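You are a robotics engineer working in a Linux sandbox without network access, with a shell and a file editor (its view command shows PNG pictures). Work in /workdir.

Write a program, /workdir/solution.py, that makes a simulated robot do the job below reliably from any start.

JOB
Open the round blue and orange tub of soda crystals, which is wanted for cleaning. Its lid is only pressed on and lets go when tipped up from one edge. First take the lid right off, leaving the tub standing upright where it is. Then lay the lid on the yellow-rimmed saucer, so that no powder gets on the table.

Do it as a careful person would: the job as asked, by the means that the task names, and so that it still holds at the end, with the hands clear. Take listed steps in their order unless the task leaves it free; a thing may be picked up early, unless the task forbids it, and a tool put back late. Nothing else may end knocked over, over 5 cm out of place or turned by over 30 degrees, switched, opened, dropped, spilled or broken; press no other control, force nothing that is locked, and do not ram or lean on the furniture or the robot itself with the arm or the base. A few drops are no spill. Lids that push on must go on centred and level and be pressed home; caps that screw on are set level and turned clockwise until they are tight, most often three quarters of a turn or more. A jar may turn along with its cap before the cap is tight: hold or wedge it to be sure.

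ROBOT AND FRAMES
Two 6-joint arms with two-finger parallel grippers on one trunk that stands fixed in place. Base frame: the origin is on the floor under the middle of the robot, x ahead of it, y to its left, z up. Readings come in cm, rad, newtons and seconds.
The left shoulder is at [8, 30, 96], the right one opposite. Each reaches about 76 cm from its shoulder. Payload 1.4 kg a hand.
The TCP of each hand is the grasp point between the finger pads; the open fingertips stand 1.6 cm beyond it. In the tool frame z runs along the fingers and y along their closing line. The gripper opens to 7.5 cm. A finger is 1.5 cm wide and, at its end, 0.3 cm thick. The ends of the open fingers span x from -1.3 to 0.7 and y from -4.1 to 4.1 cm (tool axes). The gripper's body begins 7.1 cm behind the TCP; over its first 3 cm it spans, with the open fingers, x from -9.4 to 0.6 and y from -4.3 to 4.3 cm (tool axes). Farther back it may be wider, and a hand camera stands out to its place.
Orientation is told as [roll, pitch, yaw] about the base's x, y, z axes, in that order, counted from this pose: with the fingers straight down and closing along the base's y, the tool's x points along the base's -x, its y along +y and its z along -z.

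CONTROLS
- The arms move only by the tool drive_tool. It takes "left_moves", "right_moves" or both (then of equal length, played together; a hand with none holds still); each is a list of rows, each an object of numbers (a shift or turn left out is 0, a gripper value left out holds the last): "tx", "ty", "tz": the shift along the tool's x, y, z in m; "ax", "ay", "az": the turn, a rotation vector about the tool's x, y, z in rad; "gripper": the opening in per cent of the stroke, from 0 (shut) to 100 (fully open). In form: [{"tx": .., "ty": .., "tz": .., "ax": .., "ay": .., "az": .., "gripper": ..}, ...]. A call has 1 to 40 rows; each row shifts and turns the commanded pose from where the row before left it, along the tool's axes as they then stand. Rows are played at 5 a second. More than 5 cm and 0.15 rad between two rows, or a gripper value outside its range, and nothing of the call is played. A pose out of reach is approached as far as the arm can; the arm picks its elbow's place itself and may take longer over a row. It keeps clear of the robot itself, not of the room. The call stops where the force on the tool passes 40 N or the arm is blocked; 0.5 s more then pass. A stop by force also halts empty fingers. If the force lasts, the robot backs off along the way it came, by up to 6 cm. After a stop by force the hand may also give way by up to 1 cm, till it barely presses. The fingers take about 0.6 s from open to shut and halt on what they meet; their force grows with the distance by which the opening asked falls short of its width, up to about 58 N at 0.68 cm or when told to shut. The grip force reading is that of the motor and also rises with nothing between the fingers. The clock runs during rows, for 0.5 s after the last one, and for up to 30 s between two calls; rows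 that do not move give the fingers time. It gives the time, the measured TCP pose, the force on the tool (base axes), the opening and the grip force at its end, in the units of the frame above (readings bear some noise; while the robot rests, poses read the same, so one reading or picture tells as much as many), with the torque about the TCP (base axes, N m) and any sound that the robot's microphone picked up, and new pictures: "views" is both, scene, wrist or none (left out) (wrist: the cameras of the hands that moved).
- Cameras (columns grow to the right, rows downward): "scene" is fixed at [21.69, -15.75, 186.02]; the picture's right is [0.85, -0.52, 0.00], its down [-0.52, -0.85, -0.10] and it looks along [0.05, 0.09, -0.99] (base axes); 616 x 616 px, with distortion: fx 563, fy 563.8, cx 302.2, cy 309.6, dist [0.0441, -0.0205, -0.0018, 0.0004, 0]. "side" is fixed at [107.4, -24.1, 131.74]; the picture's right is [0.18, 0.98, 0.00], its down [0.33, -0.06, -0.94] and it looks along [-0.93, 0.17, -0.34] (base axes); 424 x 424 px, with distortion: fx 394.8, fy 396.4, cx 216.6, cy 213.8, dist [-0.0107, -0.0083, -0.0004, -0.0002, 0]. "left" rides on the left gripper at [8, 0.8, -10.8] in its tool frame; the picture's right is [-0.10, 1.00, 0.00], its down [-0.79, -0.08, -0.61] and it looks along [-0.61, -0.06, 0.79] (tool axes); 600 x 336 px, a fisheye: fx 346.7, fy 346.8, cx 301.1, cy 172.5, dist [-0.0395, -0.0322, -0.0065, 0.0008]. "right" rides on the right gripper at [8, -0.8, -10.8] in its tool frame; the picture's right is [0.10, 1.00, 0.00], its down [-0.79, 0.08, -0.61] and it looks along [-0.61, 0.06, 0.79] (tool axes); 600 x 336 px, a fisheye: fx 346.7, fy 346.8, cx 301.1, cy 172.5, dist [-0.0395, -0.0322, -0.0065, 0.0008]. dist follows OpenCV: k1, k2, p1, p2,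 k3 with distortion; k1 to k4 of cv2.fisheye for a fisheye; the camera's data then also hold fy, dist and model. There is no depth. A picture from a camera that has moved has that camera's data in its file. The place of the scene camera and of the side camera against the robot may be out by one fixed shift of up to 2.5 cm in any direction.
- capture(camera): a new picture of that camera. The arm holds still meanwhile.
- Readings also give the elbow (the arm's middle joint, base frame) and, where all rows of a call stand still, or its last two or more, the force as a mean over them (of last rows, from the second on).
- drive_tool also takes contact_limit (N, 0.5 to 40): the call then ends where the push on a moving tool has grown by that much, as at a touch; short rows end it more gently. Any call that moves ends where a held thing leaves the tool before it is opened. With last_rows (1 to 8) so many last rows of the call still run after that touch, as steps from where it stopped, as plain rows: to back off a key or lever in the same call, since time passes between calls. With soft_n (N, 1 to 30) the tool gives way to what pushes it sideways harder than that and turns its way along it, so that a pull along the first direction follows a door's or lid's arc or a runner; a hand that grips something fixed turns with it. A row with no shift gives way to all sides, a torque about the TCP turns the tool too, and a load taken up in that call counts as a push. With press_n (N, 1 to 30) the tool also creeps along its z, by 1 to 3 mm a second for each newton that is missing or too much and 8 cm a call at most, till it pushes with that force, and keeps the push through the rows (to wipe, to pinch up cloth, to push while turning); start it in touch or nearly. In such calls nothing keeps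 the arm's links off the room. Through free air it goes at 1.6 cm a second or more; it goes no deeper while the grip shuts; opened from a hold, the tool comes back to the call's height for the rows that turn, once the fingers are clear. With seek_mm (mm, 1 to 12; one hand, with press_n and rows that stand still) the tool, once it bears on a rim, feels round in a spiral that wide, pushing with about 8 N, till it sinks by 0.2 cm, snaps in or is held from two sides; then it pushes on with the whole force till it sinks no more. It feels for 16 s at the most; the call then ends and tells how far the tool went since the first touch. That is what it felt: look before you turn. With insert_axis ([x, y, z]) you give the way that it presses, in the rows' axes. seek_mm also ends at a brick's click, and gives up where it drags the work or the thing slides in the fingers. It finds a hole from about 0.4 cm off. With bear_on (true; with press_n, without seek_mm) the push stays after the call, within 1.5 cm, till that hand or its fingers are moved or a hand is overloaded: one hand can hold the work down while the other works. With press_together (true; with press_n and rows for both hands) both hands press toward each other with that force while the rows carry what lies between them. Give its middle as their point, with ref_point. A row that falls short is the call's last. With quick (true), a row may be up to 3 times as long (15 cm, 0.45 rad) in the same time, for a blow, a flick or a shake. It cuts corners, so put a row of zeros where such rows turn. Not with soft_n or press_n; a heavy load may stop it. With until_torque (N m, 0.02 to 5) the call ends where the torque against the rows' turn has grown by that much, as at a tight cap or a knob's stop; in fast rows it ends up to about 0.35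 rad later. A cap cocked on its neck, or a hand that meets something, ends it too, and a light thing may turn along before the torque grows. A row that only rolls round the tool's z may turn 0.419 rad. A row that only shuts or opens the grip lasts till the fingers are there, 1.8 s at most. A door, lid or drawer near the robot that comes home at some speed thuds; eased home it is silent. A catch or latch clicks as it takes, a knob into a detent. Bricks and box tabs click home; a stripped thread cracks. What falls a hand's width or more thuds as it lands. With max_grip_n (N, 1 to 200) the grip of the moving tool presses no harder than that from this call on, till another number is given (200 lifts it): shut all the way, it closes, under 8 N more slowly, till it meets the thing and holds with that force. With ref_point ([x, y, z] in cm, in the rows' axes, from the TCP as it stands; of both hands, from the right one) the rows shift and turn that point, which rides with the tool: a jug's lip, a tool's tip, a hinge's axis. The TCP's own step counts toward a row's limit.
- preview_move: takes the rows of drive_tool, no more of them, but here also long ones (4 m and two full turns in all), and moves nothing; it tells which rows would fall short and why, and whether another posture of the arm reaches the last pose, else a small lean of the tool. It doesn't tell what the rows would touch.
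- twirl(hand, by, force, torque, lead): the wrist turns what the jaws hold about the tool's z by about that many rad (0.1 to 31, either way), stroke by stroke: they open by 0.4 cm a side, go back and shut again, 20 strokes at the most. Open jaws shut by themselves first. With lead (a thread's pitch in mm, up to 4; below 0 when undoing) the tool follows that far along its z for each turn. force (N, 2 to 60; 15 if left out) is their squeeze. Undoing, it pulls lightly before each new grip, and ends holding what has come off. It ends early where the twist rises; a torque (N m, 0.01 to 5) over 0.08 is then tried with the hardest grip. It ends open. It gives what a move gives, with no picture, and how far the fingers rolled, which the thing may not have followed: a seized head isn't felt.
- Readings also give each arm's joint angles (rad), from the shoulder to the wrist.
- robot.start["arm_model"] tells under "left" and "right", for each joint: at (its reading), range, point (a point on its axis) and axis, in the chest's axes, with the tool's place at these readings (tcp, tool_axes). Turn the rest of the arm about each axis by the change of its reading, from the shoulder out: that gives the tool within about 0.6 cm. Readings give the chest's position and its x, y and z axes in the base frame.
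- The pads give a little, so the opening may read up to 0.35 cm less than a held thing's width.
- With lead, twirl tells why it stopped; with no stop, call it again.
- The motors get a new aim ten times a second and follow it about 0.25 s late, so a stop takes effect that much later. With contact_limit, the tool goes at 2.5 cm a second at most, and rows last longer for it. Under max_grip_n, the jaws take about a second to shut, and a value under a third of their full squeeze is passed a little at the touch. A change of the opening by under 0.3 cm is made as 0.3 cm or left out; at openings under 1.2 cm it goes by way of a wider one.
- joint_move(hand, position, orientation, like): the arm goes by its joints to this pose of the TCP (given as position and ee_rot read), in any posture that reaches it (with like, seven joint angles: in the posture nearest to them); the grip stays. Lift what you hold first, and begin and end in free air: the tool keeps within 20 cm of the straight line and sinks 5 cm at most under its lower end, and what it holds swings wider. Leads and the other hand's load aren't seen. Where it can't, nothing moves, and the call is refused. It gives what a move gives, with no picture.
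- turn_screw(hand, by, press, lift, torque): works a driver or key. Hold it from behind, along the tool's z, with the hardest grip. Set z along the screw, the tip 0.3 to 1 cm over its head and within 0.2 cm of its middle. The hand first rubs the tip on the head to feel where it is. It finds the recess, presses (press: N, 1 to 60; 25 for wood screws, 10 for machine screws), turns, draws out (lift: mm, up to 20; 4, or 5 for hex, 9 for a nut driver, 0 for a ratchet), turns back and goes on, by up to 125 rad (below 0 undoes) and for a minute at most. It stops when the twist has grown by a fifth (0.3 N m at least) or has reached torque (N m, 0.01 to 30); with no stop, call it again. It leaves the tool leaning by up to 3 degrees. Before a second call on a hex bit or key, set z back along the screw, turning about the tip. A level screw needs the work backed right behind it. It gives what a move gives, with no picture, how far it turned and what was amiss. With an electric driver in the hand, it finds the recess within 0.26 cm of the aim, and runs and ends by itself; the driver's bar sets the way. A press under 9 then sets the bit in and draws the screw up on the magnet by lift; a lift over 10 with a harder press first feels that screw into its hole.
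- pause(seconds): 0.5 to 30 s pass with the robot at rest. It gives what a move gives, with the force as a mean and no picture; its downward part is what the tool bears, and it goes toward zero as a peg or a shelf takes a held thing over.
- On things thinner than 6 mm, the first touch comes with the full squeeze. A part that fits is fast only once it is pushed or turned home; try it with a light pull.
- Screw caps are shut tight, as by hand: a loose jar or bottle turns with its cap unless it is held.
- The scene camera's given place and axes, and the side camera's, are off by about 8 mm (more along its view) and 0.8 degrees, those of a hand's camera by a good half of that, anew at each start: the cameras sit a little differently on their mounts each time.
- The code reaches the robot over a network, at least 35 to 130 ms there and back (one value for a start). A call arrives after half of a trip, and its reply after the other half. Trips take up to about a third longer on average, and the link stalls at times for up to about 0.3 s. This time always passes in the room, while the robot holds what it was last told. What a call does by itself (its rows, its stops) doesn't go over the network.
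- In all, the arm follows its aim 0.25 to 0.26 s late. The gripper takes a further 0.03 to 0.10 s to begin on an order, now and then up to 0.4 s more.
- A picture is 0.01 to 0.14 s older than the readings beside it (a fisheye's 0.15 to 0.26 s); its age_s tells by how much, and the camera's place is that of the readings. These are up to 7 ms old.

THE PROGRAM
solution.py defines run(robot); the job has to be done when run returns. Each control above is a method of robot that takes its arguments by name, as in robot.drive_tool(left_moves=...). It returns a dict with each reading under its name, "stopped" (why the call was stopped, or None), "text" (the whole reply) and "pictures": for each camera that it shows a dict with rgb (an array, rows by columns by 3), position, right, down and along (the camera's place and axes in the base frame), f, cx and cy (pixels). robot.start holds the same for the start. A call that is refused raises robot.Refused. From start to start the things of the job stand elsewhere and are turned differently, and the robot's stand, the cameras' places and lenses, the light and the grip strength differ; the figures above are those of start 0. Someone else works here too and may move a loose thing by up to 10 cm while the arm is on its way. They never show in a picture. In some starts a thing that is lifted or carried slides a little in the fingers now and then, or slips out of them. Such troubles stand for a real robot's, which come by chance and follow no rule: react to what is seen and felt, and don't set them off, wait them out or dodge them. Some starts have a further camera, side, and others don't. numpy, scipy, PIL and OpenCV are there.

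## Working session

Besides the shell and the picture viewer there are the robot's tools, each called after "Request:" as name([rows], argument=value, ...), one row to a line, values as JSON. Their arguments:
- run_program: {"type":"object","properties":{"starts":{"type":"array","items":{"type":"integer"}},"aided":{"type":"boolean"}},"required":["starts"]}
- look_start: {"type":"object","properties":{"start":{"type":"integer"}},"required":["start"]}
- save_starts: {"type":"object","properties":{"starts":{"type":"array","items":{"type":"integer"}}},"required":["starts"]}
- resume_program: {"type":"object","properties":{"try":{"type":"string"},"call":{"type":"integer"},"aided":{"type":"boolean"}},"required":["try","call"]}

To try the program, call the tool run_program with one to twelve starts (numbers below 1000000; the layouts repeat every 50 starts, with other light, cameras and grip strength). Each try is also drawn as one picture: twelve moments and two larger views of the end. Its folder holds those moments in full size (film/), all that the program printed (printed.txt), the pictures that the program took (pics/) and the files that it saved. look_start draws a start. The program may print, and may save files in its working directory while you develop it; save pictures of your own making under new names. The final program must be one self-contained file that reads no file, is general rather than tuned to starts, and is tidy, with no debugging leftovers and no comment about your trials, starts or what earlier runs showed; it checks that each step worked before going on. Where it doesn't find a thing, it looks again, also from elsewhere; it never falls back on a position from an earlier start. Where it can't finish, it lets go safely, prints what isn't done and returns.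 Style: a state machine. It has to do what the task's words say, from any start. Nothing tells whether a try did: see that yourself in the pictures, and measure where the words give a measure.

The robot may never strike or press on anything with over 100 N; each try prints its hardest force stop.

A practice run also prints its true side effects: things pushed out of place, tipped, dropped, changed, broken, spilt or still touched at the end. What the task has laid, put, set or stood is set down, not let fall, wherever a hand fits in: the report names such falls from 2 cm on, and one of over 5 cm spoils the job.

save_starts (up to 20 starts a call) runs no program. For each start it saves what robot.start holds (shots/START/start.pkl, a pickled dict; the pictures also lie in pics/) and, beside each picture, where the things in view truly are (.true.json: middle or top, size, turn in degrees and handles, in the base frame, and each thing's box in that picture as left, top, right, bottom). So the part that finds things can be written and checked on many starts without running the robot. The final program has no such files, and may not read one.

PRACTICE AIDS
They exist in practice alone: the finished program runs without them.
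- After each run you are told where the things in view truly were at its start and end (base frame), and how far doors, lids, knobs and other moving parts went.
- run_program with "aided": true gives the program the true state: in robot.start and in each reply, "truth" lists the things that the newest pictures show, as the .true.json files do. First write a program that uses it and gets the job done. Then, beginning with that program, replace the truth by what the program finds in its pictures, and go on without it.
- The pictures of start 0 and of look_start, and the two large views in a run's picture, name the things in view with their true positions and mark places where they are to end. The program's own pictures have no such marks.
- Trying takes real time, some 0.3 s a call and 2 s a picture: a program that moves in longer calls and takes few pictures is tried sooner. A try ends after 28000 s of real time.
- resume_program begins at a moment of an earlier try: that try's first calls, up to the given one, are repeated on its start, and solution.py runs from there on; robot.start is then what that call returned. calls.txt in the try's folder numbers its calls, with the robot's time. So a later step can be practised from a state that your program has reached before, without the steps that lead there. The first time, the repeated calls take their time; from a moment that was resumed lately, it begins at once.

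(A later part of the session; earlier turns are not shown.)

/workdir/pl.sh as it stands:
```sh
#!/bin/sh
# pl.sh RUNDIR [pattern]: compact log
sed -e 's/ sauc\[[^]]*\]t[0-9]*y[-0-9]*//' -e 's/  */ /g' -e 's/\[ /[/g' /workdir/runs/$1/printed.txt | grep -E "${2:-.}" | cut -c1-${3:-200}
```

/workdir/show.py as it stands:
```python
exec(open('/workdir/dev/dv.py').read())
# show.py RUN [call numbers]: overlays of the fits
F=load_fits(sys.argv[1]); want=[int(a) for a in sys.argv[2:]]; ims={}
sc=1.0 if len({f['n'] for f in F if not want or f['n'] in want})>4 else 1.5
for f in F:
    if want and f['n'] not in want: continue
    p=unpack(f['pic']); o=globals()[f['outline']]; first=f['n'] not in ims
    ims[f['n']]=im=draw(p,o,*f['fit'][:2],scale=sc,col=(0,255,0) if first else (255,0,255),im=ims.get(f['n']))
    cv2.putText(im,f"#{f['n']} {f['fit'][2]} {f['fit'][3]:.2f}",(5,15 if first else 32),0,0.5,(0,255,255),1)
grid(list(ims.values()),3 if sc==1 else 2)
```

Request:
run_program(starts=[0,1,2,3,4,5], aided=true)

```text
start 0: the program ran to its end; ended at 43 s after 33 calls; force stops 0; side effects: none; picture: runs/017_start0/film.png
truly, at the start (base frame, cm): soda crystals tub middle [42.8, -0.7, 94.0], turned -33.0 degrees; lid middle [42.8, -0.7, 99.2], turned -33.0 degrees; saucer middle [39.6, 17.7, 89.5], turned 117.0 degrees; monitor power button middle [40.8, -76.6, 103.6], slid to -0.0 (shut 0.0, open 0.2); round stool seat middle [9.0, -51.0, 64.3], turned to -0.0 degrees (shut -1350.0, open 4050.0); ramekin middle [65.0, -31.8, 90.9], turned -90.0 degrees
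truly, at the end (base frame, cm): soda crystals tub middle [38.7, -1.3, 94.0], turned -7.0 degrees; lid middle [38.7, -1.3, 99.2], turned -7.0 degrees; saucer middle [39.6, 17.7, 89.5], turned 117.0 degrees; ramekin middle [65.0, -31.8, 90.9], turned -90.0 degrees
truly, parts that move: monitor power button slides from 0 (shut) to 2 (open) mm: -0 at the start, -0 to -0 on the way, -0 at the end; round stool seat turns from -1350 (shut) to 4050 (open) degrees: -0 at the start, -0 to -0 on the way, -0 at the end
.8,-0.8,99.2]t0y-33 sauc[39.6,17.7,89.5]t0y117
     fit tub [ 41.7    0.7  100.33] d[-0.31  0.13  0.18] n[-7.41  0.55] 80 0.85
     fit body [ 41.69   0.74 100.31] d[-0.01  0.04 -0.02] n[-7.58  0.81] 48 0.83
     lid_gap -2.220446049250313e-16
  #24 t35 | r [44.89 -4.78 98.11] e[ 2.3  -1.85 -0.78] w2.70 F[ 5 -7 -3] m0.22 soda[42.8,-0.8,94.0]t0y-32 lid[42.8,-0.8,99.2]t0y-32 sauc[39.6,17.7,89.5]t0y117
  #25 cap right soda[42.8,-0.8,94.0]t0y-32 lid[42.8,-0.8,99.2]t0y-32 sauc[39.6,17.7,89.5]t0y117
     fit tub [ 41.62   0.62 100.33] d[-0.39  0.06  0.19] n[-7.46  0.38] 75 0.82
     fit body [ 41.66   0.73 100.29] d[ 0.04  0.1  -0.05] n[-7.4   0.98] 43 0.74
     lid_gap -2.220446049250313e-16
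  #26 t37 | r [43.61 -3.46 98.13] e[ 1.09 -0.56 -1.06] w3.31 F[ 3 -1 -4] m0.23 soda[39.1,-1.3,94.0]t0y-8 lid[39.1,-1.3,99.2]t0y-8 sauc[39.6,17.7,89.5]t0y117
  #27 cap right soda[39.1,-1.3,94.0]t0y-8 lid[39.1,-1.3,99.2]t0y-8 sauc[39.6,17.7,89.5]t0y117
     fit tub [ 40.28  -1.43 101.46] d[-1.72 -2.    1.15] n[-10.8  -11.84] 13 0.18
     fit body [ 40.28  -1.43 101.46] d[0. 0. 0.] n[-10.8  -11.84] 0 0.00
     lid_gap nan
  #28 t38 | r [43.44 -3.45 98.99] e[ 0.91 -0.53 -0.51] w3.92 F[ 3 -1 -2] m0.24 soda[38.9,-1.3,94.0]t0y-8 lid[38.9,-1.3,99.2]t0y-8 sauc[39.6,17.7,89.5]t0y117
  #29 cap right soda[38.9,-1.3,94.0]t0y-8 lid[38.9,-1.3,99.2]t0y-8 sauc[39.6,17.7,89.5]t0y117
     fit tub [ 40.68  -0.46 100.69] d[-1.43 -1.02  0.35] n[-11.99  -1.86] 16 0.19
     fit body [ 40.74  -0.42 100.68] d[ 0.06  0.04 -0.01] n[-11.99  -1.86] 0 0.00
     lid_gap nan
  #30 t40 | r [43.33 -3.4  99.09] e[ 0.8  -0.48  0.85] w1.33 F[-1 -2  4] m0.17 soda[38.7,-1.3,94.0]t0y-7 lid[38.7,-1.3,99.2]t0y-7 sauc[39.6,17.7,89.5]t0y117
   POPPED False 8
unclamp
  #31 t41 | r [44.17 -4.44 98.53] e[-0.27  0.11  0.2 ] w1.30 F[-1  0  4] m0.18 | l [41.78  3.47 97.38] e[ 0.04 -0.07  0.06] w0.47 F[ 3 -1  0] m0.41 soda[38.7,-1.3,94.0]t0y-7 lid[38.7,-1.3,99.2]t0y-7 sauc[39.6,17.7,89.5]t0y117
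  #32 t43 | r [45.26 -7.75 97.84] e[-0.37  0.09  0.29] w1.30 F[-3  0  2] m0.17 | l [40.98  6.53 97.18] e[ 0.28 -0.14 -0.18] w0.47 F[ 3 -1 -2] m0.36 soda[38.7,-1.3,94.0]t0y-7 lid[38.7,-1.3,99.2]t0y-7 sauc[39.6,17.7,89.5]t0y117
clamp
  #33 cap right soda[38.7,-1.3,94.0]t0y-7 lid[38.7,-1.3,99.2]t0y-7 sauc[39.6,17.7,89.5]t0y117
     fit tub [ 41.04   0.09 100.23] d[-0.94 -0.48  0.17] n[-14.8   -2.22] 17 0.20
     fit tub [ 42.84  -1.16 100.07] d[0.45 0.25 0.29] n[-9.28  1.42] 29 0.28
     locate None
Not done: the tub is not where it was

start 1: the program ran to its end; ended at 82 s after 56 calls; force stops 0; side effects: none; picture: runs/017_start1/film.png
truly, at the start (base frame, cm): soda crystals tub middle [47.8, -18.1, 94.0], turned 87.0 degrees; lid middle [47.8, -18.1, 99.2], turned 87.0 degrees; saucer middle [40.7, 16.2, 89.5], turned 47.0 degrees; ramekin middle [53.0, -42.0, 90.9], turned -90.0 degrees; monitor power button middle [40.8, -81.6, 103.6], slid to -0.0 (shut 0.0, open 0.2); round stool seat middle [9.0, -56.0, 64.3], turned to -0.0 degrees (shut -1350.0, open 4050.0)
truly, at the end (base frame, cm): soda crystals tub middle [48.4, -18.0, 94.0], turned 85.0 degrees; lid middle [39.5, 15.2, 90.7], turned 97.0 degrees; saucer middle [40.3, 15.8, 89.5], turned 45.0 degrees; ramekin middle [53.0, -42.0, 90.9], turned -90.0 degrees
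truly, parts that move: monitor power button slides from 0 (shut) to 2 (open) mm: -0 at the start, -0 to -0 on the way, -0 at the end; round stool seat turns from -1350 (shut) to 4050 (open) degrees: -0 at the start, -0 to -0 on the way, -0 at the end
0y85 lid[48.6,-17.8,102.6]t1y85 sauc[40.7,16.2,89.5]t0y47
  #41 t61 | r [ 42.07 -21.42 106.8 ] e[ 0.02 -0.05 -0.47] w0.86 F[ 0  0 -3] m0.42 soda[48.4,-18.0,94.0]t0y85 lid[48.4,-17.6,104.7]t2y86 sauc[40.7,16.2,89.5]t0y47
  #42 cap right soda[48.4,-18.0,94.0]t0y85 lid[48.4,-17.6,104.7]t2y86 sauc[40.7,16.2,89.5]t0y47
carry
  #43 t66 | r [ 37.16  13.34 104.77] e[-0.06 -0.2   0.13] w0.86 F[-2 -3 -1] m0.61 soda[48.4,-18.0,94.0]t0y85 lid[42.4,16.6,99.5]t19y98 sauc[40.7,16.2,89.5]t0y47
  #44 cap right soda[48.4,-18.0,94.0]t0y85 lid[42.4,16.6,99.5]t19y98 sauc[40.7,16.2,89.5]t0y47
     fit saucer [39.88 17.88 94.17] d[-1.22 -0.1   1.05] n[-6.34 -4.75] 54 1.00
     locate [38.67 16.98 93.59]
  #45 t68 | r [ 35.66  13.01 100.29] e[ 0.32 -0.11  0.38] w0.86 F[0 0 1] m0.53 soda[48.4,-18.0,94.0]t0y85 lid[41.2,16.6,95.3]t14y98 sauc[40.7,16.2,89.5]t0y47
  #46 cap right soda[48.4,-18.0,94.0]t0y85 lid[41.2,16.6,95.3]t14y98 sauc[40.7,16.2,89.5]t0y47
     fit saucer [39.12 17.43 94.45] d[-0.25 -0.08  0.13] n[-6.31 -4.95] 62 1.00
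     locate [38.44 16.9  93.74]
  #47 t69 | r [34.98 12.87 97.68] e[ 0.31 -0.01  0.28] w0.86 F[1 0 3] m0.51 soda[48.4,-18.0,94.0]t0y85 lid[40.6,16.5,92.8]t13y98 sauc[40.7,16.2,89.5]t0y47
lay
  #48 t70 | r [35.05 12.76 96.6 ] e[ 0.35 -0.06  0.89] w0.86 F[-2 -1  2] m0.51 soda[48.4,-18.0,94.0]t0y85 lid[40.6,16.5,91.8]t12y98 sauc[40.7,16.3,89.5]t0y47
  #49 t72 | r [35.01 12.85 96.48] e[ 0.34 -0.03  1.4 ] w0.86 F[-1 -2  3] m0.50 soda[48.4,-18.0,94.0]t0y85 lid[40.6,16.6,91.7]t12y98 sauc[40.7,16.4,89.5]t0y46
  #50 t73 | r [34.99 12.89 96.45] e[0.33 0.06 1.88] w0.86 F[-2 -3  3] m0.51 soda[48.4,-18.0,94.0]t0y85 lid[40.6,16.6,91.7]t11y98 sauc[40.7,16.4,89.5]t0y46
  #51 t74 | r [34.96 12.92 96.35] e[0.29 0.18 2.26] w0.86 F[-2 -4  2] m0.51 soda[48.4,-18.0,94.0]t0y85 lid[40.7,16.6,91.7]t11y98 sauc[40.7,16.4,89.5]t0y46
  #52 cap right soda[48.4,-18.0,94.0]t0y85 lid[40.7,16.6,91.7]t11y98 sauc[40.7,16.4,89.5]t0y46
  #53 t75 | r [34.81 12.74 95.05] e[0.15 0.01 1.03] w1.55 F[-1 -2  3] m0.51 soda[48.4,-18.0,94.0]t0y85 lid[40.4,16.3,90.9]t4y97 sauc[40.7,16.4,89.5]t0y46
  #54 cap right soda[48.4,-18.0,94.0]t0y85 lid[40.4,16.3,90.9]t4y97 sauc[40.7,16.4,89.5]t0y46
  #55 t77 | r [33.04 10.62 94.63] e[ 0.08  0.1  -0.27] w1.57 F[ 1  2 -2] m0.51 soda[48.4,-18.0,94.0]t0y85 lid[39.5,15.2,90.7]t5y97 sauc[40.3,15.8,89.5]t0y45
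  #56 t82 | r [ 40.05 -29.66 106.66] e[ 0.1   0.32 -0.11] w1.57 F[ 0  0 -1] m0.53 soda[48.4,-18.0,94.0]t0y85 lid[39.5,15.2,90.7]t5y97 sauc[40.3,15.8,89.5]t0y45

start 2: the program ran to its end; ended at 12 s after 3 calls; force stops 0; side effects: none; picture: runs/017_start2/film.png
truly, at the start (base frame, cm): soda crystals tub middle [67.5, -23.2, 94.0], turned -27.0 degrees; lid middle [67.5, -23.2, 99.2], turned -27.0 degrees; saucer middle [58.6, -0.1, 89.5], turned 140.0 degrees; round stool seat middle [14.0, -61.0, 64.3], turned to -0.0 degrees (shut -1350.0, open 4050.0)
truly, at the end (base frame, cm): soda crystals tub middle [67.5, -23.2, 94.0], turned -27.0 degrees; lid middle [67.5, -23.2, 99.2], turned -27.0 degrees; saucer middle [58.6, -0.1, 89.5], turned 140.0 degrees; ramekin middle [73.9, -47.0, 90.9], turned -90.0 degrees
truly, parts that move: round stool seat turns from -1350 (shut) to 4050 (open) degrees: -0 at the start, -0 to -0 on the way, -0 at the end
soda[67.5,-23.2,94.0]t0y-27 lid[67.5,-23.2,99.2]t0y-27 sauc[58.6,-0.1,89.5]t0y140
survey
sight_tub
   PLAN Layout(tub=array([ 68.51, -23.52, 100.11]), saucer=array([59.94,  0.27, 90.91]), others=[]) 3.16 left in -88 hd -58 dip -2 s0.98 | right in 92 hd 42 dip 22 s0.93 mounts [array([-0.36,  0.13,  0.1 ]), array([-0.97, -0.68,  0.41])]
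  #1 t10 | l [ 64.59 -13.16 110.58] e[0.   0.43 0.49] w7.51 F[-5  3  0] m0.67 | r [ 59.15 -28.92 103.42] e[-0.26  0.21  0.19] w7.51 F[-2  1  0] m0.40 soda[67.5,-23.2,94.0]t0y-27 lid[67.5,-23.2,99.2]t0y-27 sauc[58.6,-0.1,89.5]t0y140
  #2 cap left soda[67.5,-23.2,94.0]t0y-27 lid[67.5,-23.2,99.2]t0y-27 sauc[58.6,-0.1,89.5]t0y140
     fit tub [ 67.12 -24.31 102.74] d[ 0.88 -3.51 -1.17] n[-5.79  1.25] 227 0.98
     locate [ 66.3  -24.14 102.29]
  #3 cap right soda[67.5,-23.2,94.0]t0y-27 lid[67.5,-23.2,99.2]t0y-27 sauc[58.6,-0.1,89.5]t0y140
     fit tub [ 68.24 -23.05  99.34] d[ 0.5   0.47 -0.37] n[-0.87  1.12] 216 0.98
     locate [ 68.18 -22.97  99.32]
clamp
Not done: the right arm does not reach

start 3: the program ran to its end; ended at 18 s after 6 calls; force stops 0; side effects: none; picture: runs/017_start3/film.png
truly, at the start (base frame, cm): soda crystals tub middle [68.9, -20.8, 94.0], turned -126.0 degrees; lid middle [68.9, -20.8, 99.2], turned -126.0 degrees; saucer middle [64.4, -1.7, 89.5], turned -156.0 degrees; round stool seat middle [14.0, -61.0, 64.3], turned to -0.0 degrees (shut -1350.0, open 4050.0)
truly, at the end (base frame, cm): soda crystals tub middle [68.9, -20.8, 94.0], turned -126.0 degrees; lid middle [68.9, -20.8, 99.2], turned -126.0 degrees; saucer middle [64.4, -1.7, 89.5], turned -156.0 degrees; ramekin middle [73.0, -47.0, 90.9], turned -90.0 degrees
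truly, parts that move: round stool seat turns from -1350 (shut) to 4050 (open) degrees: -0 at the start, -0 to -0 on the way, -0 at the end
soda[68.9,-20.8,94.0]t0y-126 lid[68.9,-20.8,99.2]t0y-126 sauc[64.4,-1.7,89.5]t0y-156
survey
sight_tub
   PLAN Layout(tub=array([ 68.62, -22.69,  98.3 ]), saucer=array([63.84, -2.93, 89.1 ]), others=[]) 2.53 left in -80 hd -60 dip -6 s0.99 | right in 100 hd 50 dip 12 s0.98 mounts [array([ 0.06,  0.27, -0.37]), array([-0.08, -0.42,  0.28])]
  #1 t10 | l [ 65.13 -12.34 110.22] e[0.01 0.26 0.72] w7.49 F[0 0 1] m0.59 | r [ 60.2  -29.37 104.24] e[-0.15  0.08 -0.02] w7.49 F[-7  3  1] m0.21 soda[68.9,-20.8,94.0]t0y-126 lid[68.9,-20.8,99.2]t0y-126 sauc[64.4,-1.7,89.5]t0y-156
  #2 cap left soda[68.9,-20.8,94.0]t0y-126 lid[68.9,-20.8,99.2]t0y-126 sauc[64.4,-1.7,89.5]t0y-156
     fit tub [ 69.38 -21.52  98.94] d[-0.07 -0.55 -0.15] n[1.45 0.16] 238 0.89
     locate [ 69.67 -21.49  99.03]
  #3 cap right soda[68.9,-20.8,94.0]t0y-126 lid[68.9,-20.8,99.2]t0y-126 sauc[64.4,-1.7,89.5]t0y-156
     fit tub [ 69.84 -20.62  99.08] d[ 1.1   0.18 -0.23] n[ 2.65 -1.89] 221 0.91
     locate [ 70.08 -20.79  99.24]
sight_tub
   PLAN Layout(tub=array([ 69.87, -21.14,  99.14]), saucer=array([63.84, -2.93, 89.1 ]), others=[]) 2.92 left in -88 hd -58 dip -2 s0.98 | right in 92 hd 42 dip 22 s0.93 mounts [array([ 0.05,  0.22, -0.32]), array([-0.08, -0.47,  0.21])]
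  #4 t17 | l [ 65.79 -11.88 107.34] e[-0.12 -0.66 -1.74] w7.49 F[ 1 -1 -4] m0.69 | r [ 61.2  -26.99 101.98] e[ 0.42 -0.24 -0.3 ] w7.49 F[ 1 -1 -1] m0.41 soda[68.9,-20.8,94.0]t0y-126 lid[68.9,-20.8,99.2]t0y-126 sauc[64.4,-1.7,89.5]t0y-156
  #5 cap left soda[68.9,-20.8,94.0]t0y-126 lid[68.9,-20.8,99.2]t0y-126 sauc[64.4,-1.7,89.5]t0y-156
     fit tub [ 69.65 -21.06  98.87] d[0.   0.6  0.24] n[1.84 0.05] 239 0.91
     locate [ 69.92 -21.06  98.99]
  #6 cap right soda[68.9,-20.8,94.0]t0y-126 lid[68.9,-20.8,99.2]t0y-126 sauc[64.4,-1.7,89.5]t0y-156
     fit tub [ 69.88 -20.5   99.03] d[ 0.82  0.17 -0.32] n[ 2.61 -1.97] 201 0.81
     locate [ 70.01 -20.6   99.21]
clamp
Not done: the right arm does not reach

start 4: the program ran to its end; ended at 121 s after 105 calls; force stops 0; side effects: none; picture: runs/017_start4/film.png
truly, at the start (base frame, cm): soda crystals tub middle [36.4, -20.1, 94.0], turned 156.0 degrees; lid middle [36.4, -20.1, 99.2], turned 156.0 degrees; saucer middle [44.0, -3.9, 89.5], turned -93.0 degrees; ramekin middle [53.8, -42.0, 90.9], turned -90.0 degrees; monitor power button middle [40.8, -81.6, 103.6], slid to -0.0 (shut 0.0, open 0.2); round stool seat middle [9.0, -56.0, 64.3], turned to -0.0 degrees (shut -1350.0, open 4050.0)
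truly, at the end (base frame, cm): soda crystals tub middle [36.5, -20.3, 94.0], turned 142.0 degrees; lid middle [43.8, -3.0, 90.7], turned 164.0 degrees; saucer middle [44.1, -3.7, 89.5], turned -93.0 degrees; ramekin middle [53.8, -42.0, 90.9], turned -90.0 degrees
truly, parts that move: monitor power button slides from 0 (shut) to 2 (open) mm: -0 at the start, -0 to -0 on the way, -0 at the end; round stool seat turns from -1350 (shut) to 4050 (open) degrees: -0 at the start, -0 to -0 on the way, -0 at the end
93
  #90 cap left soda[36.5,-20.3,94.0]t0y142 lid[36.5,-20.7,103.9]t1y141 sauc[44.0,-3.9,89.5]t0y-93
carry
  #91 t104 | l [ 43.16  -0.11 106.3 ] e[ 0.12 -0.24 -0.11] w0.85 F[ 1 -1  0] m0.46 soda[36.5,-20.3,94.0]t0y142 lid[44.3,-4.9,104.6]t13y161 sauc[44.0,-3.9,89.5]t0y-93
  #92 cap left soda[36.5,-20.3,94.0]t0y142 lid[44.3,-4.9,104.6]t13y161 sauc[44.0,-3.9,89.5]t0y-93
     fit saucer [44.75 -4.3  90.58] d[ 0.25 -0.17 -0.12] n[-1.49  1.15] 72 1.00
     locate [44.33 -3.98 90.46]
  #93 t106 | l [42.55  1.06 97.43] e[ 0.08 -0.18  0.36] w0.85 F[0 0 3] m0.46 soda[36.5,-20.3,94.0]t0y142 lid[43.8,-3.6,95.7]t14y162 sauc[44.0,-3.9,89.5]t0y-93
  #94 t107 | l [42.51  1.09 96.83] e[ 0.08 -0.11  0.23] w0.85 F[1 0 2] m0.46 soda[36.5,-20.3,94.0]t0y142 lid[43.7,-3.6,95.1]t14y162 sauc[44.0,-3.9,89.5]t0y-93
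  #95 cap left soda[36.5,-20.3,94.0]t0y142 lid[43.7,-3.6,95.1]t14y162 sauc[44.0,-3.9,89.5]t0y-93
     fit saucer [44.61 -4.27 90.6 ] d[ 0.12 -0.15 -0.02] n[-1.48  1.04] 68 1.00
     locate [44.45 -4.15 90.45]
  #96 t109 | l [42.63  0.94 94.46] e[ 0.1  -0.03  0.25] w0.85 F[0 0 2] m0.46 soda[36.5,-20.3,94.0]t0y142 lid[43.9,-3.7,92.8]t14y162 sauc[44.0,-3.9,89.5]t0y-93
lay
  #97 t110 | l [42.75  0.83 93.35] e[ 0.24 -0.05  0.92] w0.85 F[0 1 3] m0.45 soda[36.5,-20.3,94.0]t0y142 lid[44.0,-3.7,91.7]t13y161 sauc[44.1,-4.0,89.5]t0y-94
  #98 t111 | l [42.72  0.76 93.18] e[ 0.34 -0.14  1.41] w0.85 F[-1  1  4] m0.45 soda[36.5,-20.3,94.0]t0y142 lid[44.1,-3.8,91.7]t13y161 sauc[44.1,-4.0,89.5]t0y-94
  #99 t112 | l [42.66  0.74 92.94] e[ 0.39 -0.25  1.67] w0.86 F[-1  1  3] m0.45 soda[36.5,-20.3,94.0]t0y142 lid[44.0,-3.8,91.5]t12y161 sauc[44.1,-4.1,89.5]t0y-94
  #100 t113 | l [42.63  0.83 92.68] e[ 0.43 -0.28  1.7 ] w0.86 F[-1  0  3] m0.46 soda[36.5,-20.3,94.0]t0y142 lid[44.0,-3.7,91.4]t10y161 sauc[44.1,-4.1,89.5]t0y-94
  #101 cap left soda[36.5,-20.3,94.0]t0y142 lid[44.0,-3.7,91.4]t10y161 sauc[44.1,-4.1,89.5]t0y-94
  #102 t115 | l [42.41  0.96 91.8 ] e[ 0.22 -0.16  0.87] w1.57 F[0 0 2] m0.46 soda[36.5,-20.3,94.0]t0y142 lid[43.9,-3.5,90.8]t5y162 sauc[44.1,-4.1,89.5]t0y-94
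  #103 cap left soda[36.5,-20.3,94.0]t0y142 lid[43.9,-3.5,90.8]t5y162 sauc[44.1,-4.1,89.5]t0y-94
  #104 t117 | l [41.5   3.7  91.36] e[ 0.1  -0.12 -0.41] w1.57 F[ 3 -1 -2] m0.43 soda[36.5,-20.3,94.0]t0y142 lid[43.8,-3.0,90.7]t4y164 sauc[44.1,-3.7,89.5]t0y-93
  #105 t121 | l [ 40.09  29.87 106.34] e[ 0.14 -0.13 -0.45] w1.57 F[ 1 -1 -2] m0.54 soda[36.5,-20.3,94.0]t0y142 lid[43.8,-3.0,90.7]t4y164 sauc[44.1,-3.7,89.5]t0y-93

start 5: the program ran to its end; ended at 82 s after 59 calls; force stops 0; side effects: none; picture: runs/017_start5/film.png
truly, at the start (base frame, cm): soda crystals tub middle [46.1, -21.7, 94.0], turned -121.0 degrees; lid middle [46.1, -21.7, 99.2], turned -121.0 degrees; saucer middle [53.1, 19.9, 89.5], turned 148.0 degrees; monitor power button middle [40.8, -76.6, 103.6], slid to -0.0 (shut 0.0, open 0.2); ramekin middle [57.7, -37.0, 90.9], turned -90.0 degrees; round stool seat middle [9.0, -51.0, 64.3], turned to -0.0 degrees (shut -1350.0, open 4050.0)
truly, at the end (base frame, cm): soda crystals tub middle [47.1, -22.1, 94.0], turned -121.0 degrees; lid middle [52.3, 19.7, 90.7], turned -21.0 degrees; saucer middle [53.2, 19.8, 89.5], turned 148.0 degrees; ramekin middle [57.7, -37.0, 90.9], turned -90.0 degrees
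truly, parts that move: monitor power button slides from 0 (shut) to 2 (open) mm: -0 at the start, -0 to -0 on the way, -0 at the end; round stool seat turns from -1350 (shut) to 4050 (open) degrees: -0 at the start, -0 to -0 on the way, -0 at the end
t60 | l [ 46.12 -16.89 104.64] e[ 0.02  0.03 -1.52] w0.87 F[ 0  1 -2] m0.42 soda[47.1,-22.1,94.0]t0y-121 lid[46.9,-22.4,103.7]t2y-120 sauc[53.1,19.9,89.5]t0y148
  #45 cap left soda[47.1,-22.1,94.0]t0y-121 lid[46.9,-22.4,103.7]t2y-120 sauc[53.1,19.9,89.5]t0y148
carry
  #46 t65 | l [ 48.12  18.89 106.51] e[ 0.15 -0.39 -0.03] w0.84 F[ 4 -3  2] m0.57 soda[47.1,-22.1,94.0]t0y-121 lid[53.5,19.5,104.1]t21y-23 sauc[53.1,19.9,89.5]t0y148
  #47 cap left soda[47.1,-22.1,94.0]t0y-121 lid[53.5,19.5,104.1]t21y-23 sauc[53.1,19.9,89.5]t0y148
     fit saucer [53.35 19.11 90.63] d[-0.1   0.3  -0.09] n[-2.59  3.45] 82 1.00
     locate [52.63 20.08 90.45]
  #48 t68 | l [47.27 19.5  97.23] e[ 0.04 -0.05  0.22] w0.84 F[-1  1  2] m0.54 soda[47.1,-22.1,94.0]t0y-121 lid[52.9,20.5,95.3]t17y-22 sauc[53.1,19.9,89.5]t0y148
  #49 cap left soda[47.1,-22.1,94.0]t0y-121 lid[52.9,20.5,95.3]t17y-22 sauc[53.1,19.9,89.5]t0y148
     fit saucer [52.88 19.32 90.72] d[-0.05 -0.35  0.04] n[-2.62  3.46] 71 0.99
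     locate [52.58 19.73 90.47]
  #50 t69 | l [47.35 18.89 94.49] e[0.06 0.03 0.24] w0.84 F[ 1 -1  2] m0.53 soda[47.1,-22.1,94.0]t0y-121 lid[52.9,19.9,92.5]t17y-22 sauc[53.1,19.9,89.5]t0y148
lay
  #51 t71 | l [47.55 18.74 93.59] e[ 0.28 -0.06  1.11] w0.84 F[0 1 4] m0.52 soda[47.1,-22.1,94.0]t0y-121 lid[53.2,19.7,91.8]t15y-21 sauc[53.4,19.9,89.5]t0y148
  #52 t72 | l [47.43 18.79 93.19] e[ 0.39 -0.09  1.6 ] w0.87 F[-1  0  2] m0.53 soda[47.1,-22.1,94.0]t0y-121 lid[53.2,19.7,91.7]t13y-21 sauc[53.4,19.9,89.5]t0y148
  #53 t73 | l [47.32 18.74 92.91] e[ 0.41 -0.17  1.83] w0.87 F[-1 -1  2] m0.53 soda[47.1,-22.1,94.0]t0y-121 lid[53.1,19.7,91.5]t11y-21 sauc[53.4,19.9,89.5]t0y148
  #54 t74 | l [47.16 18.88 92.35] e[ 0.26 -0.1   1.53] w0.87 F[-1 -1  4] m0.53 soda[47.1,-22.1,94.0]t0y-121 lid[53.0,19.8,91.2]t9y-21 sauc[53.5,19.9,89.5]t0y149
  #55 cap left soda[47.1,-22.1,94.0]t0y-121 lid[53.0,19.8,91.2]t9y-21 sauc[53.5,19.9,89.5]t0y149
  #56 t75 | l [47.02 18.85 91.83] e[ 0.13 -0.13  1.04] w1.56 F[0 0 2] m0.54 soda[47.1,-22.1,94.0]t0y-121 lid[52.7,19.8,90.8]t5y-21 sauc[53.5,19.9,89.5]t0y149
  #57 cap left soda[47.1,-22.1,94.0]t0y-121 lid[52.7,19.8,90.8]t5y-21 sauc[53.5,19.9,89.5]t0y149
  #58 t77 | l [44.32 18.26 91.29] e[ 0.04 -0.13 -0.34] w1.56 F[ 4 -1 -3] m0.49 soda[47.1,-22.1,94.0]t0y-121 lid[52.3,19.7,90.7]t5y-21 sauc[53.2,19.8,89.5]t0y148
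  #59 t82 | l [ 39.98  29.96 106.27] e[ 0.02 -0.05 -0.52] w1.56 F[-1  0 -2] m0.54 soda[47.1,-22.1,94.0]t0y-121 lid[52.3,19.7,90.7]t5y-21 sauc[53.2,19.8,89.5]t0y148
```

View /workdir/runs/017_start5/film.png

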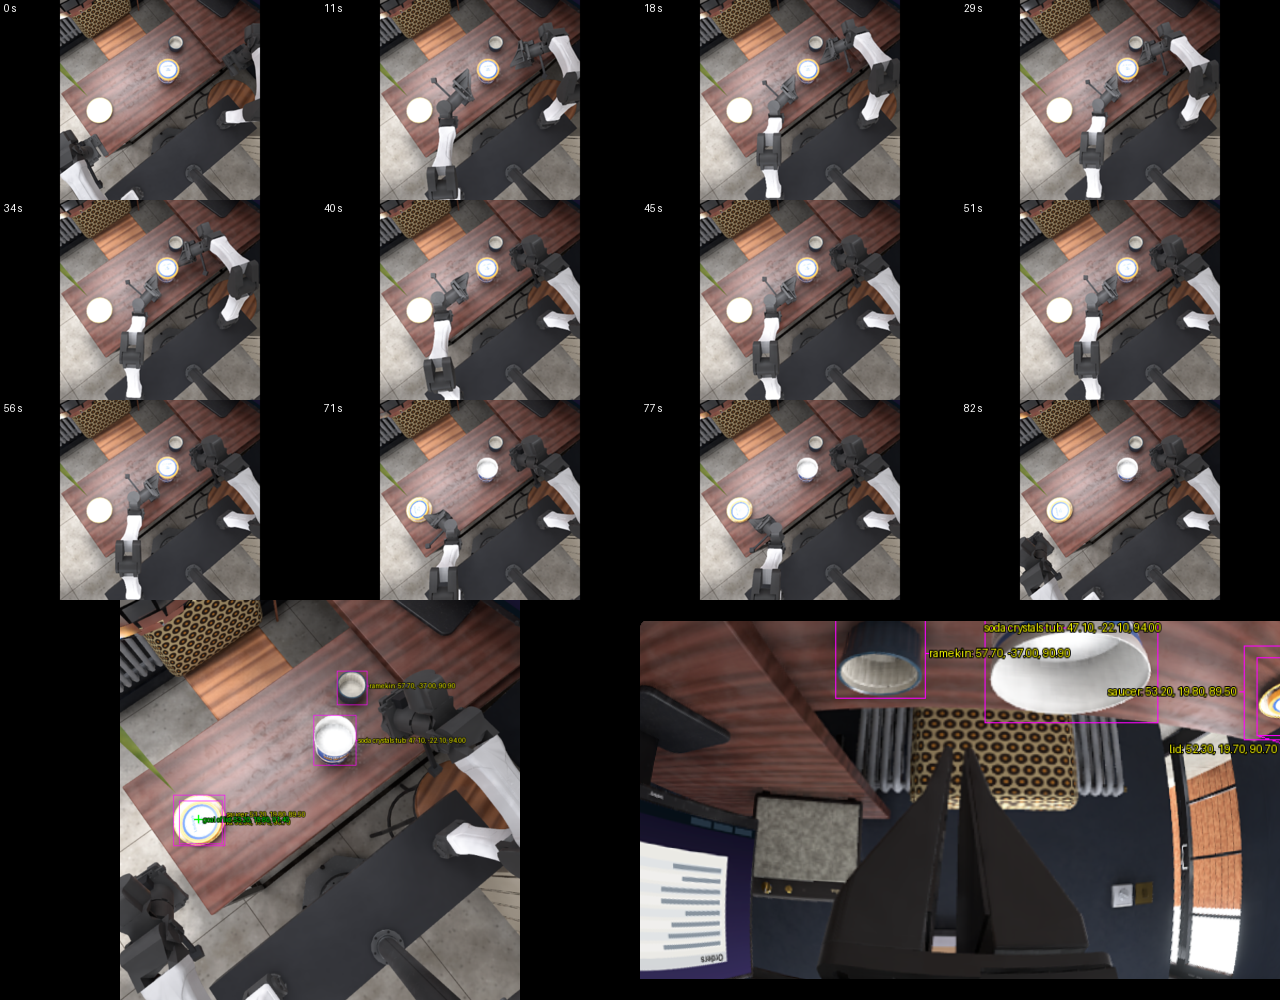

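```bash
cd /workdir && for s in 0 1 4 5; do echo == $s; ./pl.sh 017_start$s 'PLAN|POPPED|lid_gap|SQUEEZE|STOP' 170 | tr '\n' ' ' | sed -e 's/lid_gap //g' -e 's/\(\.[0-9][0-9]\)[0-9]*/\1/g'; echo; done; ./pl.sh 017_start0 . 170 | sed -n '14,42p'
```

```text
== 0
 PLAN Layout(tub=array([42.34, -0.48, 101.78]), saucer=array([39.2 , 18.13, 92.58]), others=[]) 1.35 right in 107 hd 68 dip 0 s0.98 | left in -72 hd -72 dip 22 s-0.93 mou  PLAN Layout(tub=array([42.97, -0.55, 100.01]), saucer=array([39.2 , 18.13, 92.58]), others=[]) 1.38 right in 107 hd 68 dip 0 s0.98 | left in -72 hd -72 dip 22 s-0.93 mou  SQUEEZE 8 roll [-0.1 -0.03 0. ]  -2.22e-16  -2.22e-16  nan  nan  POPPED False 8 
== 1
 PLAN Layout(tub=array([48.09, -17.76, 98.33]), saucer=array([40.64, 17.61, 89.13]), others=[]) 0.79 left in -102 hd -82 dip -3 s0.98 | right in 78 hd 53 dip 22 s0.93 mou  PLAN Layout(tub=array([46.84, -18.63, 100.54]), saucer=array([40.64, 17.61, 89.13]), others=[]) 0.81 left in -102 hd -82 dip -3 s0.98 | right in 78 hd 65 dip 32 s0.85 mo  SQUEEZE 8 roll [-0.09 0.02 -0. ]  -2.22e-16  0.23  0.75  POPPED True 8  PLAN 0.95 right in 38 hd 38 dip 2 s1.00 
== 4
 PLAN Layout(tub=array([36.91, -21.3 , 100.11]), saucer=array([44.88, -4.87, 90.91]), others=[]) 1.2 left in -118 hd -97 dip -3 s0.98 | right in 63 hd 50 dip 32 s0.85 mou  SQUEEZE 8 roll [0.09 -0.05 0. ]  -0.04  -2.22e-16  -2.22e-16  -2.22e-16  POPPED False 8  SQUEEZE 13 roll [0.17 -0.09 0. ]  -2.22e-16  -2.22e-16  -2.22e-16  -2.22e-16  POPPED False 13  SQUEEZE 18 roll [-0.07 0.04 -0. ]  -2.22e-16  0.15  0.59  POPPED True 18  PLAN 0.0 left in -90 hd -90 dip 2 s-1.00 
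== 5
 PLAN Layout(tub=array([45.67, -21.81, 100.25]), saucer=array([53.21, 20.22, 91.05]), others=[]) 0.54 left in -102 hd -82 dip -6 s0.99 | right in 78 hd 65 dip 32 s0.85 mo  SQUEEZE 8 roll [-0.19 0.04 -0. ]  -0.04  0.15  0.61  POPPED True 8  PLAN 0.0 left in -90 hd -90 dip 2 s1.00 
 #4 t15 | r [37.21 -9.45 109.91] e[0.11 0.03 0.45] w7.49 F[-1 1 1] m0.25 | l [38. 8.84 103.32] e[0.09 -0.03 0.19] w7.49 F[0 1 1] m0.33 soda[42.8,-0.7,94.0]t0y-33 lid[42.8
 #5 cap right soda[42.8,-0.7,94.0]t0y-33 lid[42.8,-0.7,99.2]t0y-33
 fit tub [43.99 -0.12 100.83] d[-0.04 -0.55 0.24] n[-7.68 0.9 ] 199 0.91
 locate [42.73 0.02 100.15]
 #6 cap left soda[42.8,-0.7,94.0]t0y-33 lid[42.8,-0.7,99.2]t0y-33
 fit tub [43.38 -1.34 99.97] d[0.14 -0.18 -0.14] n[1.06 0.72] 271 0.98
 locate [43.44 -1.29 99.94]
clamp
 #7 t18 | r [45.33 -7.82 108.12] e[-0.32 -0.08 0.27] w1.33 F[-5 -1 0] m0.27 | l [40.9 6.25 107.74] e[-0.17 -0.01 -0.01] w0.47 F[-5 1 -2] m0.36 soda[42.8,-0.7,94.0]t0y-33 
 #8 t20 | r [45.79 -7.67 97.98] e[-0.05 0.01 0.45] w1.33 F[0 -1 2] m0.20 | l [41.47 6.11 98.08] e[0.21 -0.15 0.38] w0.47 F[0 0 2] m0.37 soda[42.8,-0.7,94.0]t0y-33 lid[42.
 #9 cap right soda[42.8,-0.7,94.0]t0y-33 lid[42.8,-0.7,99.2]t0y-33
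 fit tub [41.82 0.63 99.86] d[-0.65 0.57 0.25] n[-8. 0.8] 73 0.88
 locate [42.13 0.6 100.51]
 #10 t22 | r [44.88 -6.55 97.48] e[-0.01 -0.02 0.22] w1.33 F[1 -1 1] m0.16 soda[42.8,-0.7,94.0]t0y-33 lid[42.8,-0.7,99.2]t0y-33
 #11 cap right soda[42.8,-0.7,94.0]t0y-33 lid[42.8,-0.7,99.2]t0y-33
 fit tub [41.94 0.57 100.12] d[0.2 -0.06 0.12] n[-7.04 0.64] 91 0.98
 locate [42.29 0.54 100.54]
 #12 t23 | r [44.89 -6.56 97.32] e[-0.12 -0.01 -0.18] w1.33 F[1 0 0] m0.18 soda[42.8,-0.7,94.0]t0y-33 lid[42.8,-0.7,99.2]t0y-33
 #13 t24 | r [44.93 -6.61 97.23] e[-0.19 -0.05 -0.67] w1.33 F[0 0 -2] m0.19 soda[42.8,-0.7,94.0]t0y-33 lid[42.8,-0.7,99.2]t0y-33
 #14 t25 | r [45.11 -6.59 97.71] e[-0.08 -0.07 -0.69] w1.33 F[-1 0 -2] m0.19 soda[42.8,-0.7,94.0]t0y-33 lid[42.8,-0.7,99.2]t0y-33
 #15 cap left soda[42.8,-0.7,94.0]t0y-33 lid[42.8,-0.7,99.2]t0y-33
 fit tub [43.31 -1.38 100.24] d[-0.17 -0.11 0.24] n[1.01 1.14] 139 0.98
 locate [43.27 -1.42 100.12]
 #16 t27 | l [41.02 5.58 97.48] e[0.12 -0.03 0.4 ] w0.47 F[0 1 2] m0.37 soda[42.8,-0.7,94.0]t0y-33 lid[42.8,-0.7,99.2]t0y-33
 #17 t28 | r [44.75 -5.73 97.85] e[-0.02 -0.2 -0.56] w1.33 F[2 0 -1] m0.19 | l [41.06 4.63 96.94] e[-0.22 0.1 -0.05] w0.47 F[-3 0 0] m0.39 soda[42.8,-0.7,94.0]t0y-33 lid[
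 #18 t29 | l [41.56 4.51 97.57] e[-0.06 0.11 0.09] w0.47 F[-2 0 1] m0.39 soda[42.8,-0.7,94.0]t0y-33 lid[42.8,-0.7,99.2]t0y-33
 #19 t30 | r [44.7 -5.05 97.82] e[0.24 -0.49 -0.48] w1.33 F[3 -2 -2] m0.19 | l [41.68 4.12 97.14] e[-0.06 0.58 -0.18] w0.43 F[-3 3 -1] m0.40 soda[42.8,-0.7,94.0]t0y-33 li
 #20 t31 | r [44.58 -4.94 97.86] e[1.07 -1.24 -0.4 ] w1.33 F[-1 -6 2] m0.18 | l [41.71 4.09 96.98] e[0.01 1.09 -0.69] w0.43 F[-4 6 1] m0.41 soda[42.8,-0.7,94.0]t0y-33 lid
 #21 t32 | r [44.71 -4.77 97.89] e[2.15 -1.88 -0.32] w1.33 F[2 -8 0] m0.18 | l [41.72 3.99 96.96] e[0.1 1.56 -1.09] w0.43 F[-9 9 0] m0.41 soda[42.8,-0.8,94.0]t0y-33 lid[4
```

```bash
cd /workdir && sed -i 's|def load_fits(run): return pickle.load(open(glob.glob(f.*|def load_fits(run):\n    a,_,b=str(run).partition("_"); return pickle.load(open(glob.glob(f"/workdir/runs/{int(a):03d}_start{b or chr(42)}/fits.pkl")[0],"rb"))|' dev/dv.py && python3 show.py 17_0 11 15 23 25 27 33; ls runs/017_start0/film; ./pl.sh 017_start0 '#2[2-6]' 220
```

```text
00_0s.png
01_9s.png
02_9s.png
03_15s.png
04_20s.png
05_25s.png
06_25s.png
07_31s.png
08_37s.png
09_43s.png
10_43s.png
11_43s.png
 #22 t34 | r [44.84 -4.76 98.09] e[2.26 -1.85 -0.52] w2.12 F[4 -8 -4] m0.19 soda[42.8,-0.8,94.0]t0y-33 lid[42.8,-0.8,99.2]t0y-33
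 #23 cap right soda[42.8,-0.8,94.0]t0y-33 lid[42.8,-0.8,99.2]t0y-33
 #24 t35 | r [44.89 -4.78 98.11] e[2.3 -1.85 -0.78] w2.70 F[5 -7 -3] m0.22 soda[42.8,-0.8,94.0]t0y-32 lid[42.8,-0.8,99.2]t0y-32
 #25 cap right soda[42.8,-0.8,94.0]t0y-32 lid[42.8,-0.8,99.2]t0y-32
 #26 t37 | r [43.61 -3.46 98.13] e[1.09 -0.56 -1.06] w3.31 F[3 -1 -4] m0.23 soda[39.1,-1.3,94.0]t0y-8 lid[39.1,-1.3,99.2]t0y-8
```

View /workdir/v/a.png

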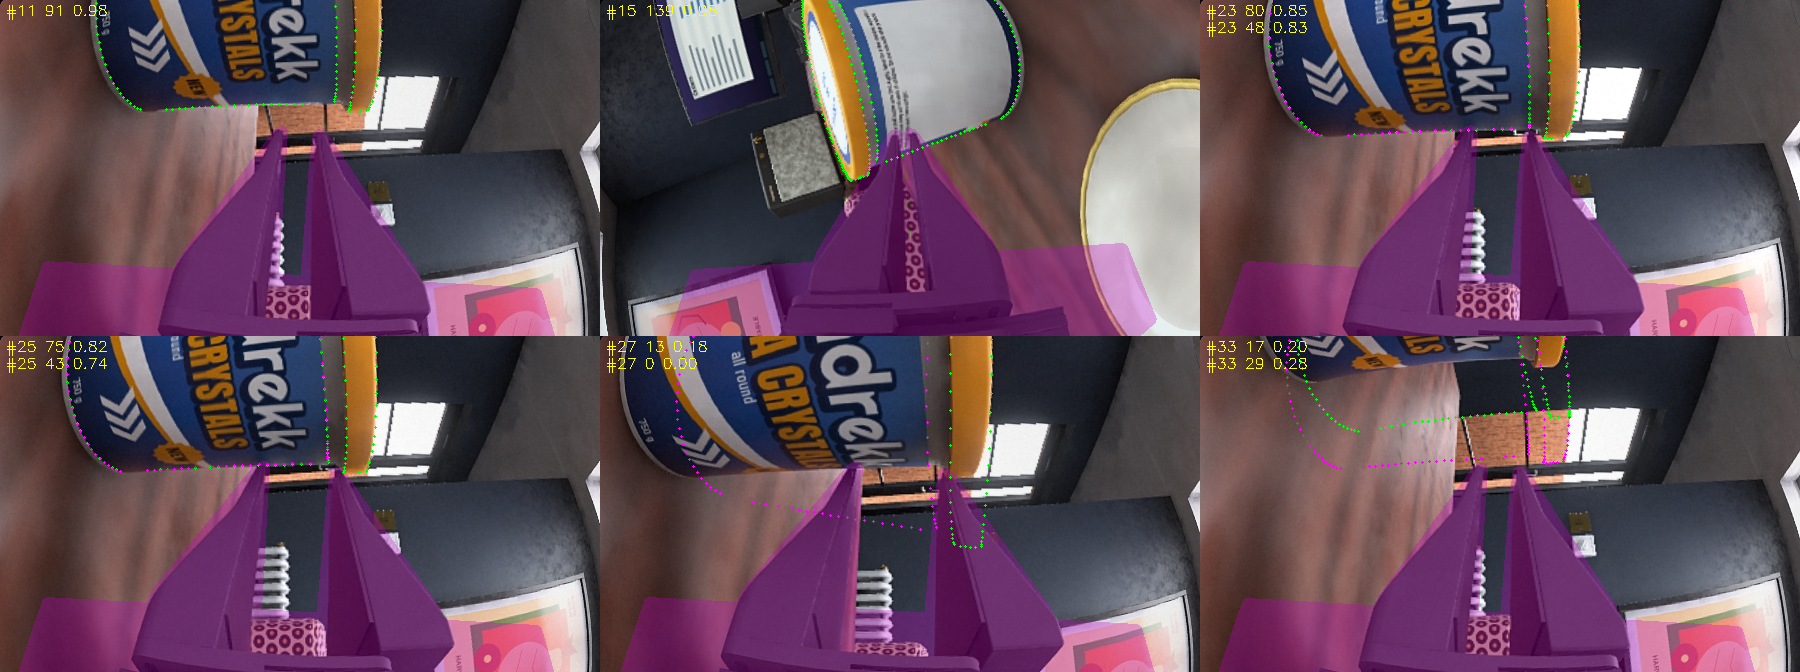

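```bash
cd /workdir && ls runs/017_start4; sed -n 1,3p runs/017_start4/calls.txt | cut -c1-300; cat dev/e9.py | head -40; tail -25 runs/014_start7/printed.txt | cut -c1-260
```

```text
calls.txt
film
film.png
fits.pkl
joints.pkl
pics
printed.txt
solution.py
1 10.0 s drive_tool
2 10.0 s capture
3 11.8 s capture
def both(L, Rr, ql, qr, n, **kw):
    out = {}; ends = []
    for A, q1 in ((L, ql), (Rr, qr)):
        qa = A.kin.ik(A.cp, A.cR, A.q); P = [A.kin.fk(qa + (q1 - qa) * k / n) for k in range(1, n + 1)]
        out[A.hand + '_moves'] = A.rows(P); ends.append(P[-1])
    r = L.robot.drive_tool(**out, **kw)
    for A, e in zip((L, Rr), ends):
        A.read(r); A.cp, A.cR = (A.p.copy(), A.R.copy()) if r['stopped'] else e
    return r
def run(robot):
    T = truth(robot.start); lid = np.array(T['lid']['centre'])
    L, Rr = Arm(robot, 'left'), Arm(robot, 'right')
    for a in (L, Rr):
        r = a.jgo(*a.kin.fk([a.q[0], 0.0, 1.5, 1.0, 1.57, 0]))
    az = np.radians(-85); R = side_R(az, np.radians(-3), 1)
    u = np.array([np.cos(az), np.sin(az), 0]); u0 = u
    r = L.jgo(lid - u * 15 + [0, 0, 8], R, q0=[0.48, 0.45, 1.96, -0.56, 0.67, -1.8], views='wrist'); save('a', r)
    cam = r['pictures']['left']; f = fit_lid(cam, coarse_lid(cam, lid + 0.5 * UP), widths=(8, 5, 3, 3)); print(f)
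    c = f['c']; n = f['n']; u = unit(u - n * (u @ n)); lat = np.cross(u, n)
    R = rot(np.cross(UP, n)) @ R
    pt = c - 2.7 * n - u * 5.4
    r = place(L, pt - u * 2, R, grip=13)
    r = L.go(L.cp + u * 2.4, step=0.5, views='both'); L.show('in'); st(r); print(L.q)
    lid = np.array(truth(r)['lid']['centre'])
    RR = side_R(np.radians(62), np.radians(5), 1); pr = lid - 2.0 * UP + u0 * 5.4
    r = Rr.jgo(pr + u0 * 4 + 8 * UP - RR @ TIP, RR, q0=[-0.09, 0.32, 2.12, -0.47, 0.46, 1.21], grip=0)
    r = place(Rr, pr + u0 * 2, RR)
    r = Rr.go(Rr.cp - u0 * 2.3, step=0.5, views='both'); Rr.show('in'); st(r); L.read(r)
    ql, qr = L.q.copy(), Rr.q.copy()
    r = both(L, Rr, load_q(L, ql, Q * u0), load_q(Rr, qr, -Q * u0), 5, views='both'); L.show('sq'); Rr.show('sq'); st(r)
    robot.capture(camera='side')
    for g in range(18, 50, 5):
        r = L.grip(g, 2, views='wrist'); L.show('open%d' % g); st(r)
        if r['stopped']: break
    robot.capture(camera='side')
Q = 22
{'c': array([ 51.45, -11.55, 100.  ]), 'n': array([-0.03,  0.03,  1.  ]), 'good': 107, 'of': 134, 'med': 0.5702453051950932, 'label': np.float64(4.94917138464569)}
in         t=14.6 l p [51.07 -5.01 97.17] err [0.07 0.58 0.4 ] rerr [-0.03 -0.29  0.39] F [-3.1  4.4  2.3] T [-0.02 -0.01 -0.06] w 0.99 gf 0.0  
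     soda [51.4, -11.5, 94.0] tilt 0 yaw 81.0 lid [51.4, -11.5, 99.2] tilt 0 yaw 81.0
[ 0.45  0.8   1.93 -1.32  0.55 -1.46]
in         t=22.7 r p [ 51.53 -18.57  96.96] err [ 0.28 -0.78  0.33] rerr [-0.1  -0.6  -0.48] F [ 1.9 -2.5  1.2] T [0.02 0.07 0.08] w 0.0 gf 38.5  
     soda [51.4, -11.6, 94.0] tilt 0 yaw 81.0 lid [51.4, -11.6, 99.2] tilt 0 yaw 81.0
sq         t=24.4 l p [50.68 -5.57 97.25] err [ 4.65  4.91 -0.08] rerr [-0.71 -0.41  9.57] F [-2.4 18.9  2.1] T [ 0.12  0.05 -0.06] w 0.99 gf 0.1  
sq         t=24.4 r p [ 51.37 -18.08  96.99] err [ 3.51 -5.38  0.02] rerr [ -1.24  -1.55 -11.89] F [  3.5 -19.8  -1.8] T [ 0.04  0.09 -0.03] w 0.0 gf 38.4  
     soda [51.4, -11.6, 94.0] tilt 0 yaw 82.0 lid [51.4, -11.6, 99.2] tilt 0 yaw 82.0
open18     t=25.4 l p [50.66 -5.55 97.42] err [4.63 4.93 0.09] rerr [-0.71 -0.81  9.57] F [-1.2 20.2  1.8] T [ 0.17  0.1  -0.14] w 1.36 gf 0.0  
     soda [51.4, -11.6, 94.0] tilt 0 yaw 82.0 lid [51.4, -11.6, 99.2] tilt 0 yaw 82.0
open23     t=26.4 l p [50.62 -5.56 97.57] err [4.59 4.92 0.24] rerr [-0.89 -0.99  9.56] F [-1.1 19.8  0.3] T [ 0.23  0.08 -0.18] w 1.75 gf 0.1  
     soda [51.5, -11.6, 94.0] tilt 0 yaw 82.0 lid [51.5, -11.6, 99.2] tilt 0 yaw 82.0
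open28     t=27.3 l p [50.61 -5.57 97.73] err [4.58 4.91 0.4 ] rerr [-1.12 -1.39  9.54] F [-0.3 19.8 -0.1] T [ 0.25  0.11 -0.07] w 2.12 gf 0.1  
     soda [51.5, -11.6, 94.0] tilt 0 yaw 83.0 lid [51.5, -11.6, 99.2] tilt 0 yaw 83.0
open33     t=28.3 l p [50.56 -5.57 97.85] err [4.53 4.91 0.52] rerr [-1.18 -1.67  9.54] F [-0.3 18.8  0.4] T [ 0.08  0.08 -0.08] w 2.44 gf 0.1  
     soda [51.5, -11.6, 94.0] tilt 0 yaw 83.0 lid [51.5, -11.6, 99.2] tilt 0 yaw 83.0
open38     t=29.3 l p [50.55 -5.56 97.87] err [4.52 4.92 0.54] rerr [-1.18 -1.79  9.54] F [-0.8 19.6  0.1] T [ 0.26  0.05 -0.08] w 2.81 gf 0.0  
     soda [51.5, -11.6, 94.0] tilt 0 yaw 83.0 lid [51.5, -11.7, 99.4] tilt 1 yaw 84.0
open43     t=30.4 l p [50.55 -5.57 98.07] err [4.52 4.91 0.74] rerr [-1.41 -2.19  9.52] F [-0.5 18.9  1.2] T [ 0.34  0.09 -0.06] w 3.17 gf 0.1  
     soda [51.5, -11.7, 94.0] tilt 0 yaw 83.0 lid [51.5, -11.7, 99.5] tilt 4 yaw 84.0
open48     t=31.4 l p [50.52 -5.52 98.2 ] err [4.49 4.96 0.87] rerr [-1.69 -2.41  9.5 ] F [-0.4 19.1  0.2] T [ 0.36  0.04 -0.01] w 3.56 gf 0.0  
     soda [51.5, -11.7, 94.0] tilt 0 yaw 83.0 lid [51.5, -11.6, 99.7] tilt 6 yaw 85.0
```

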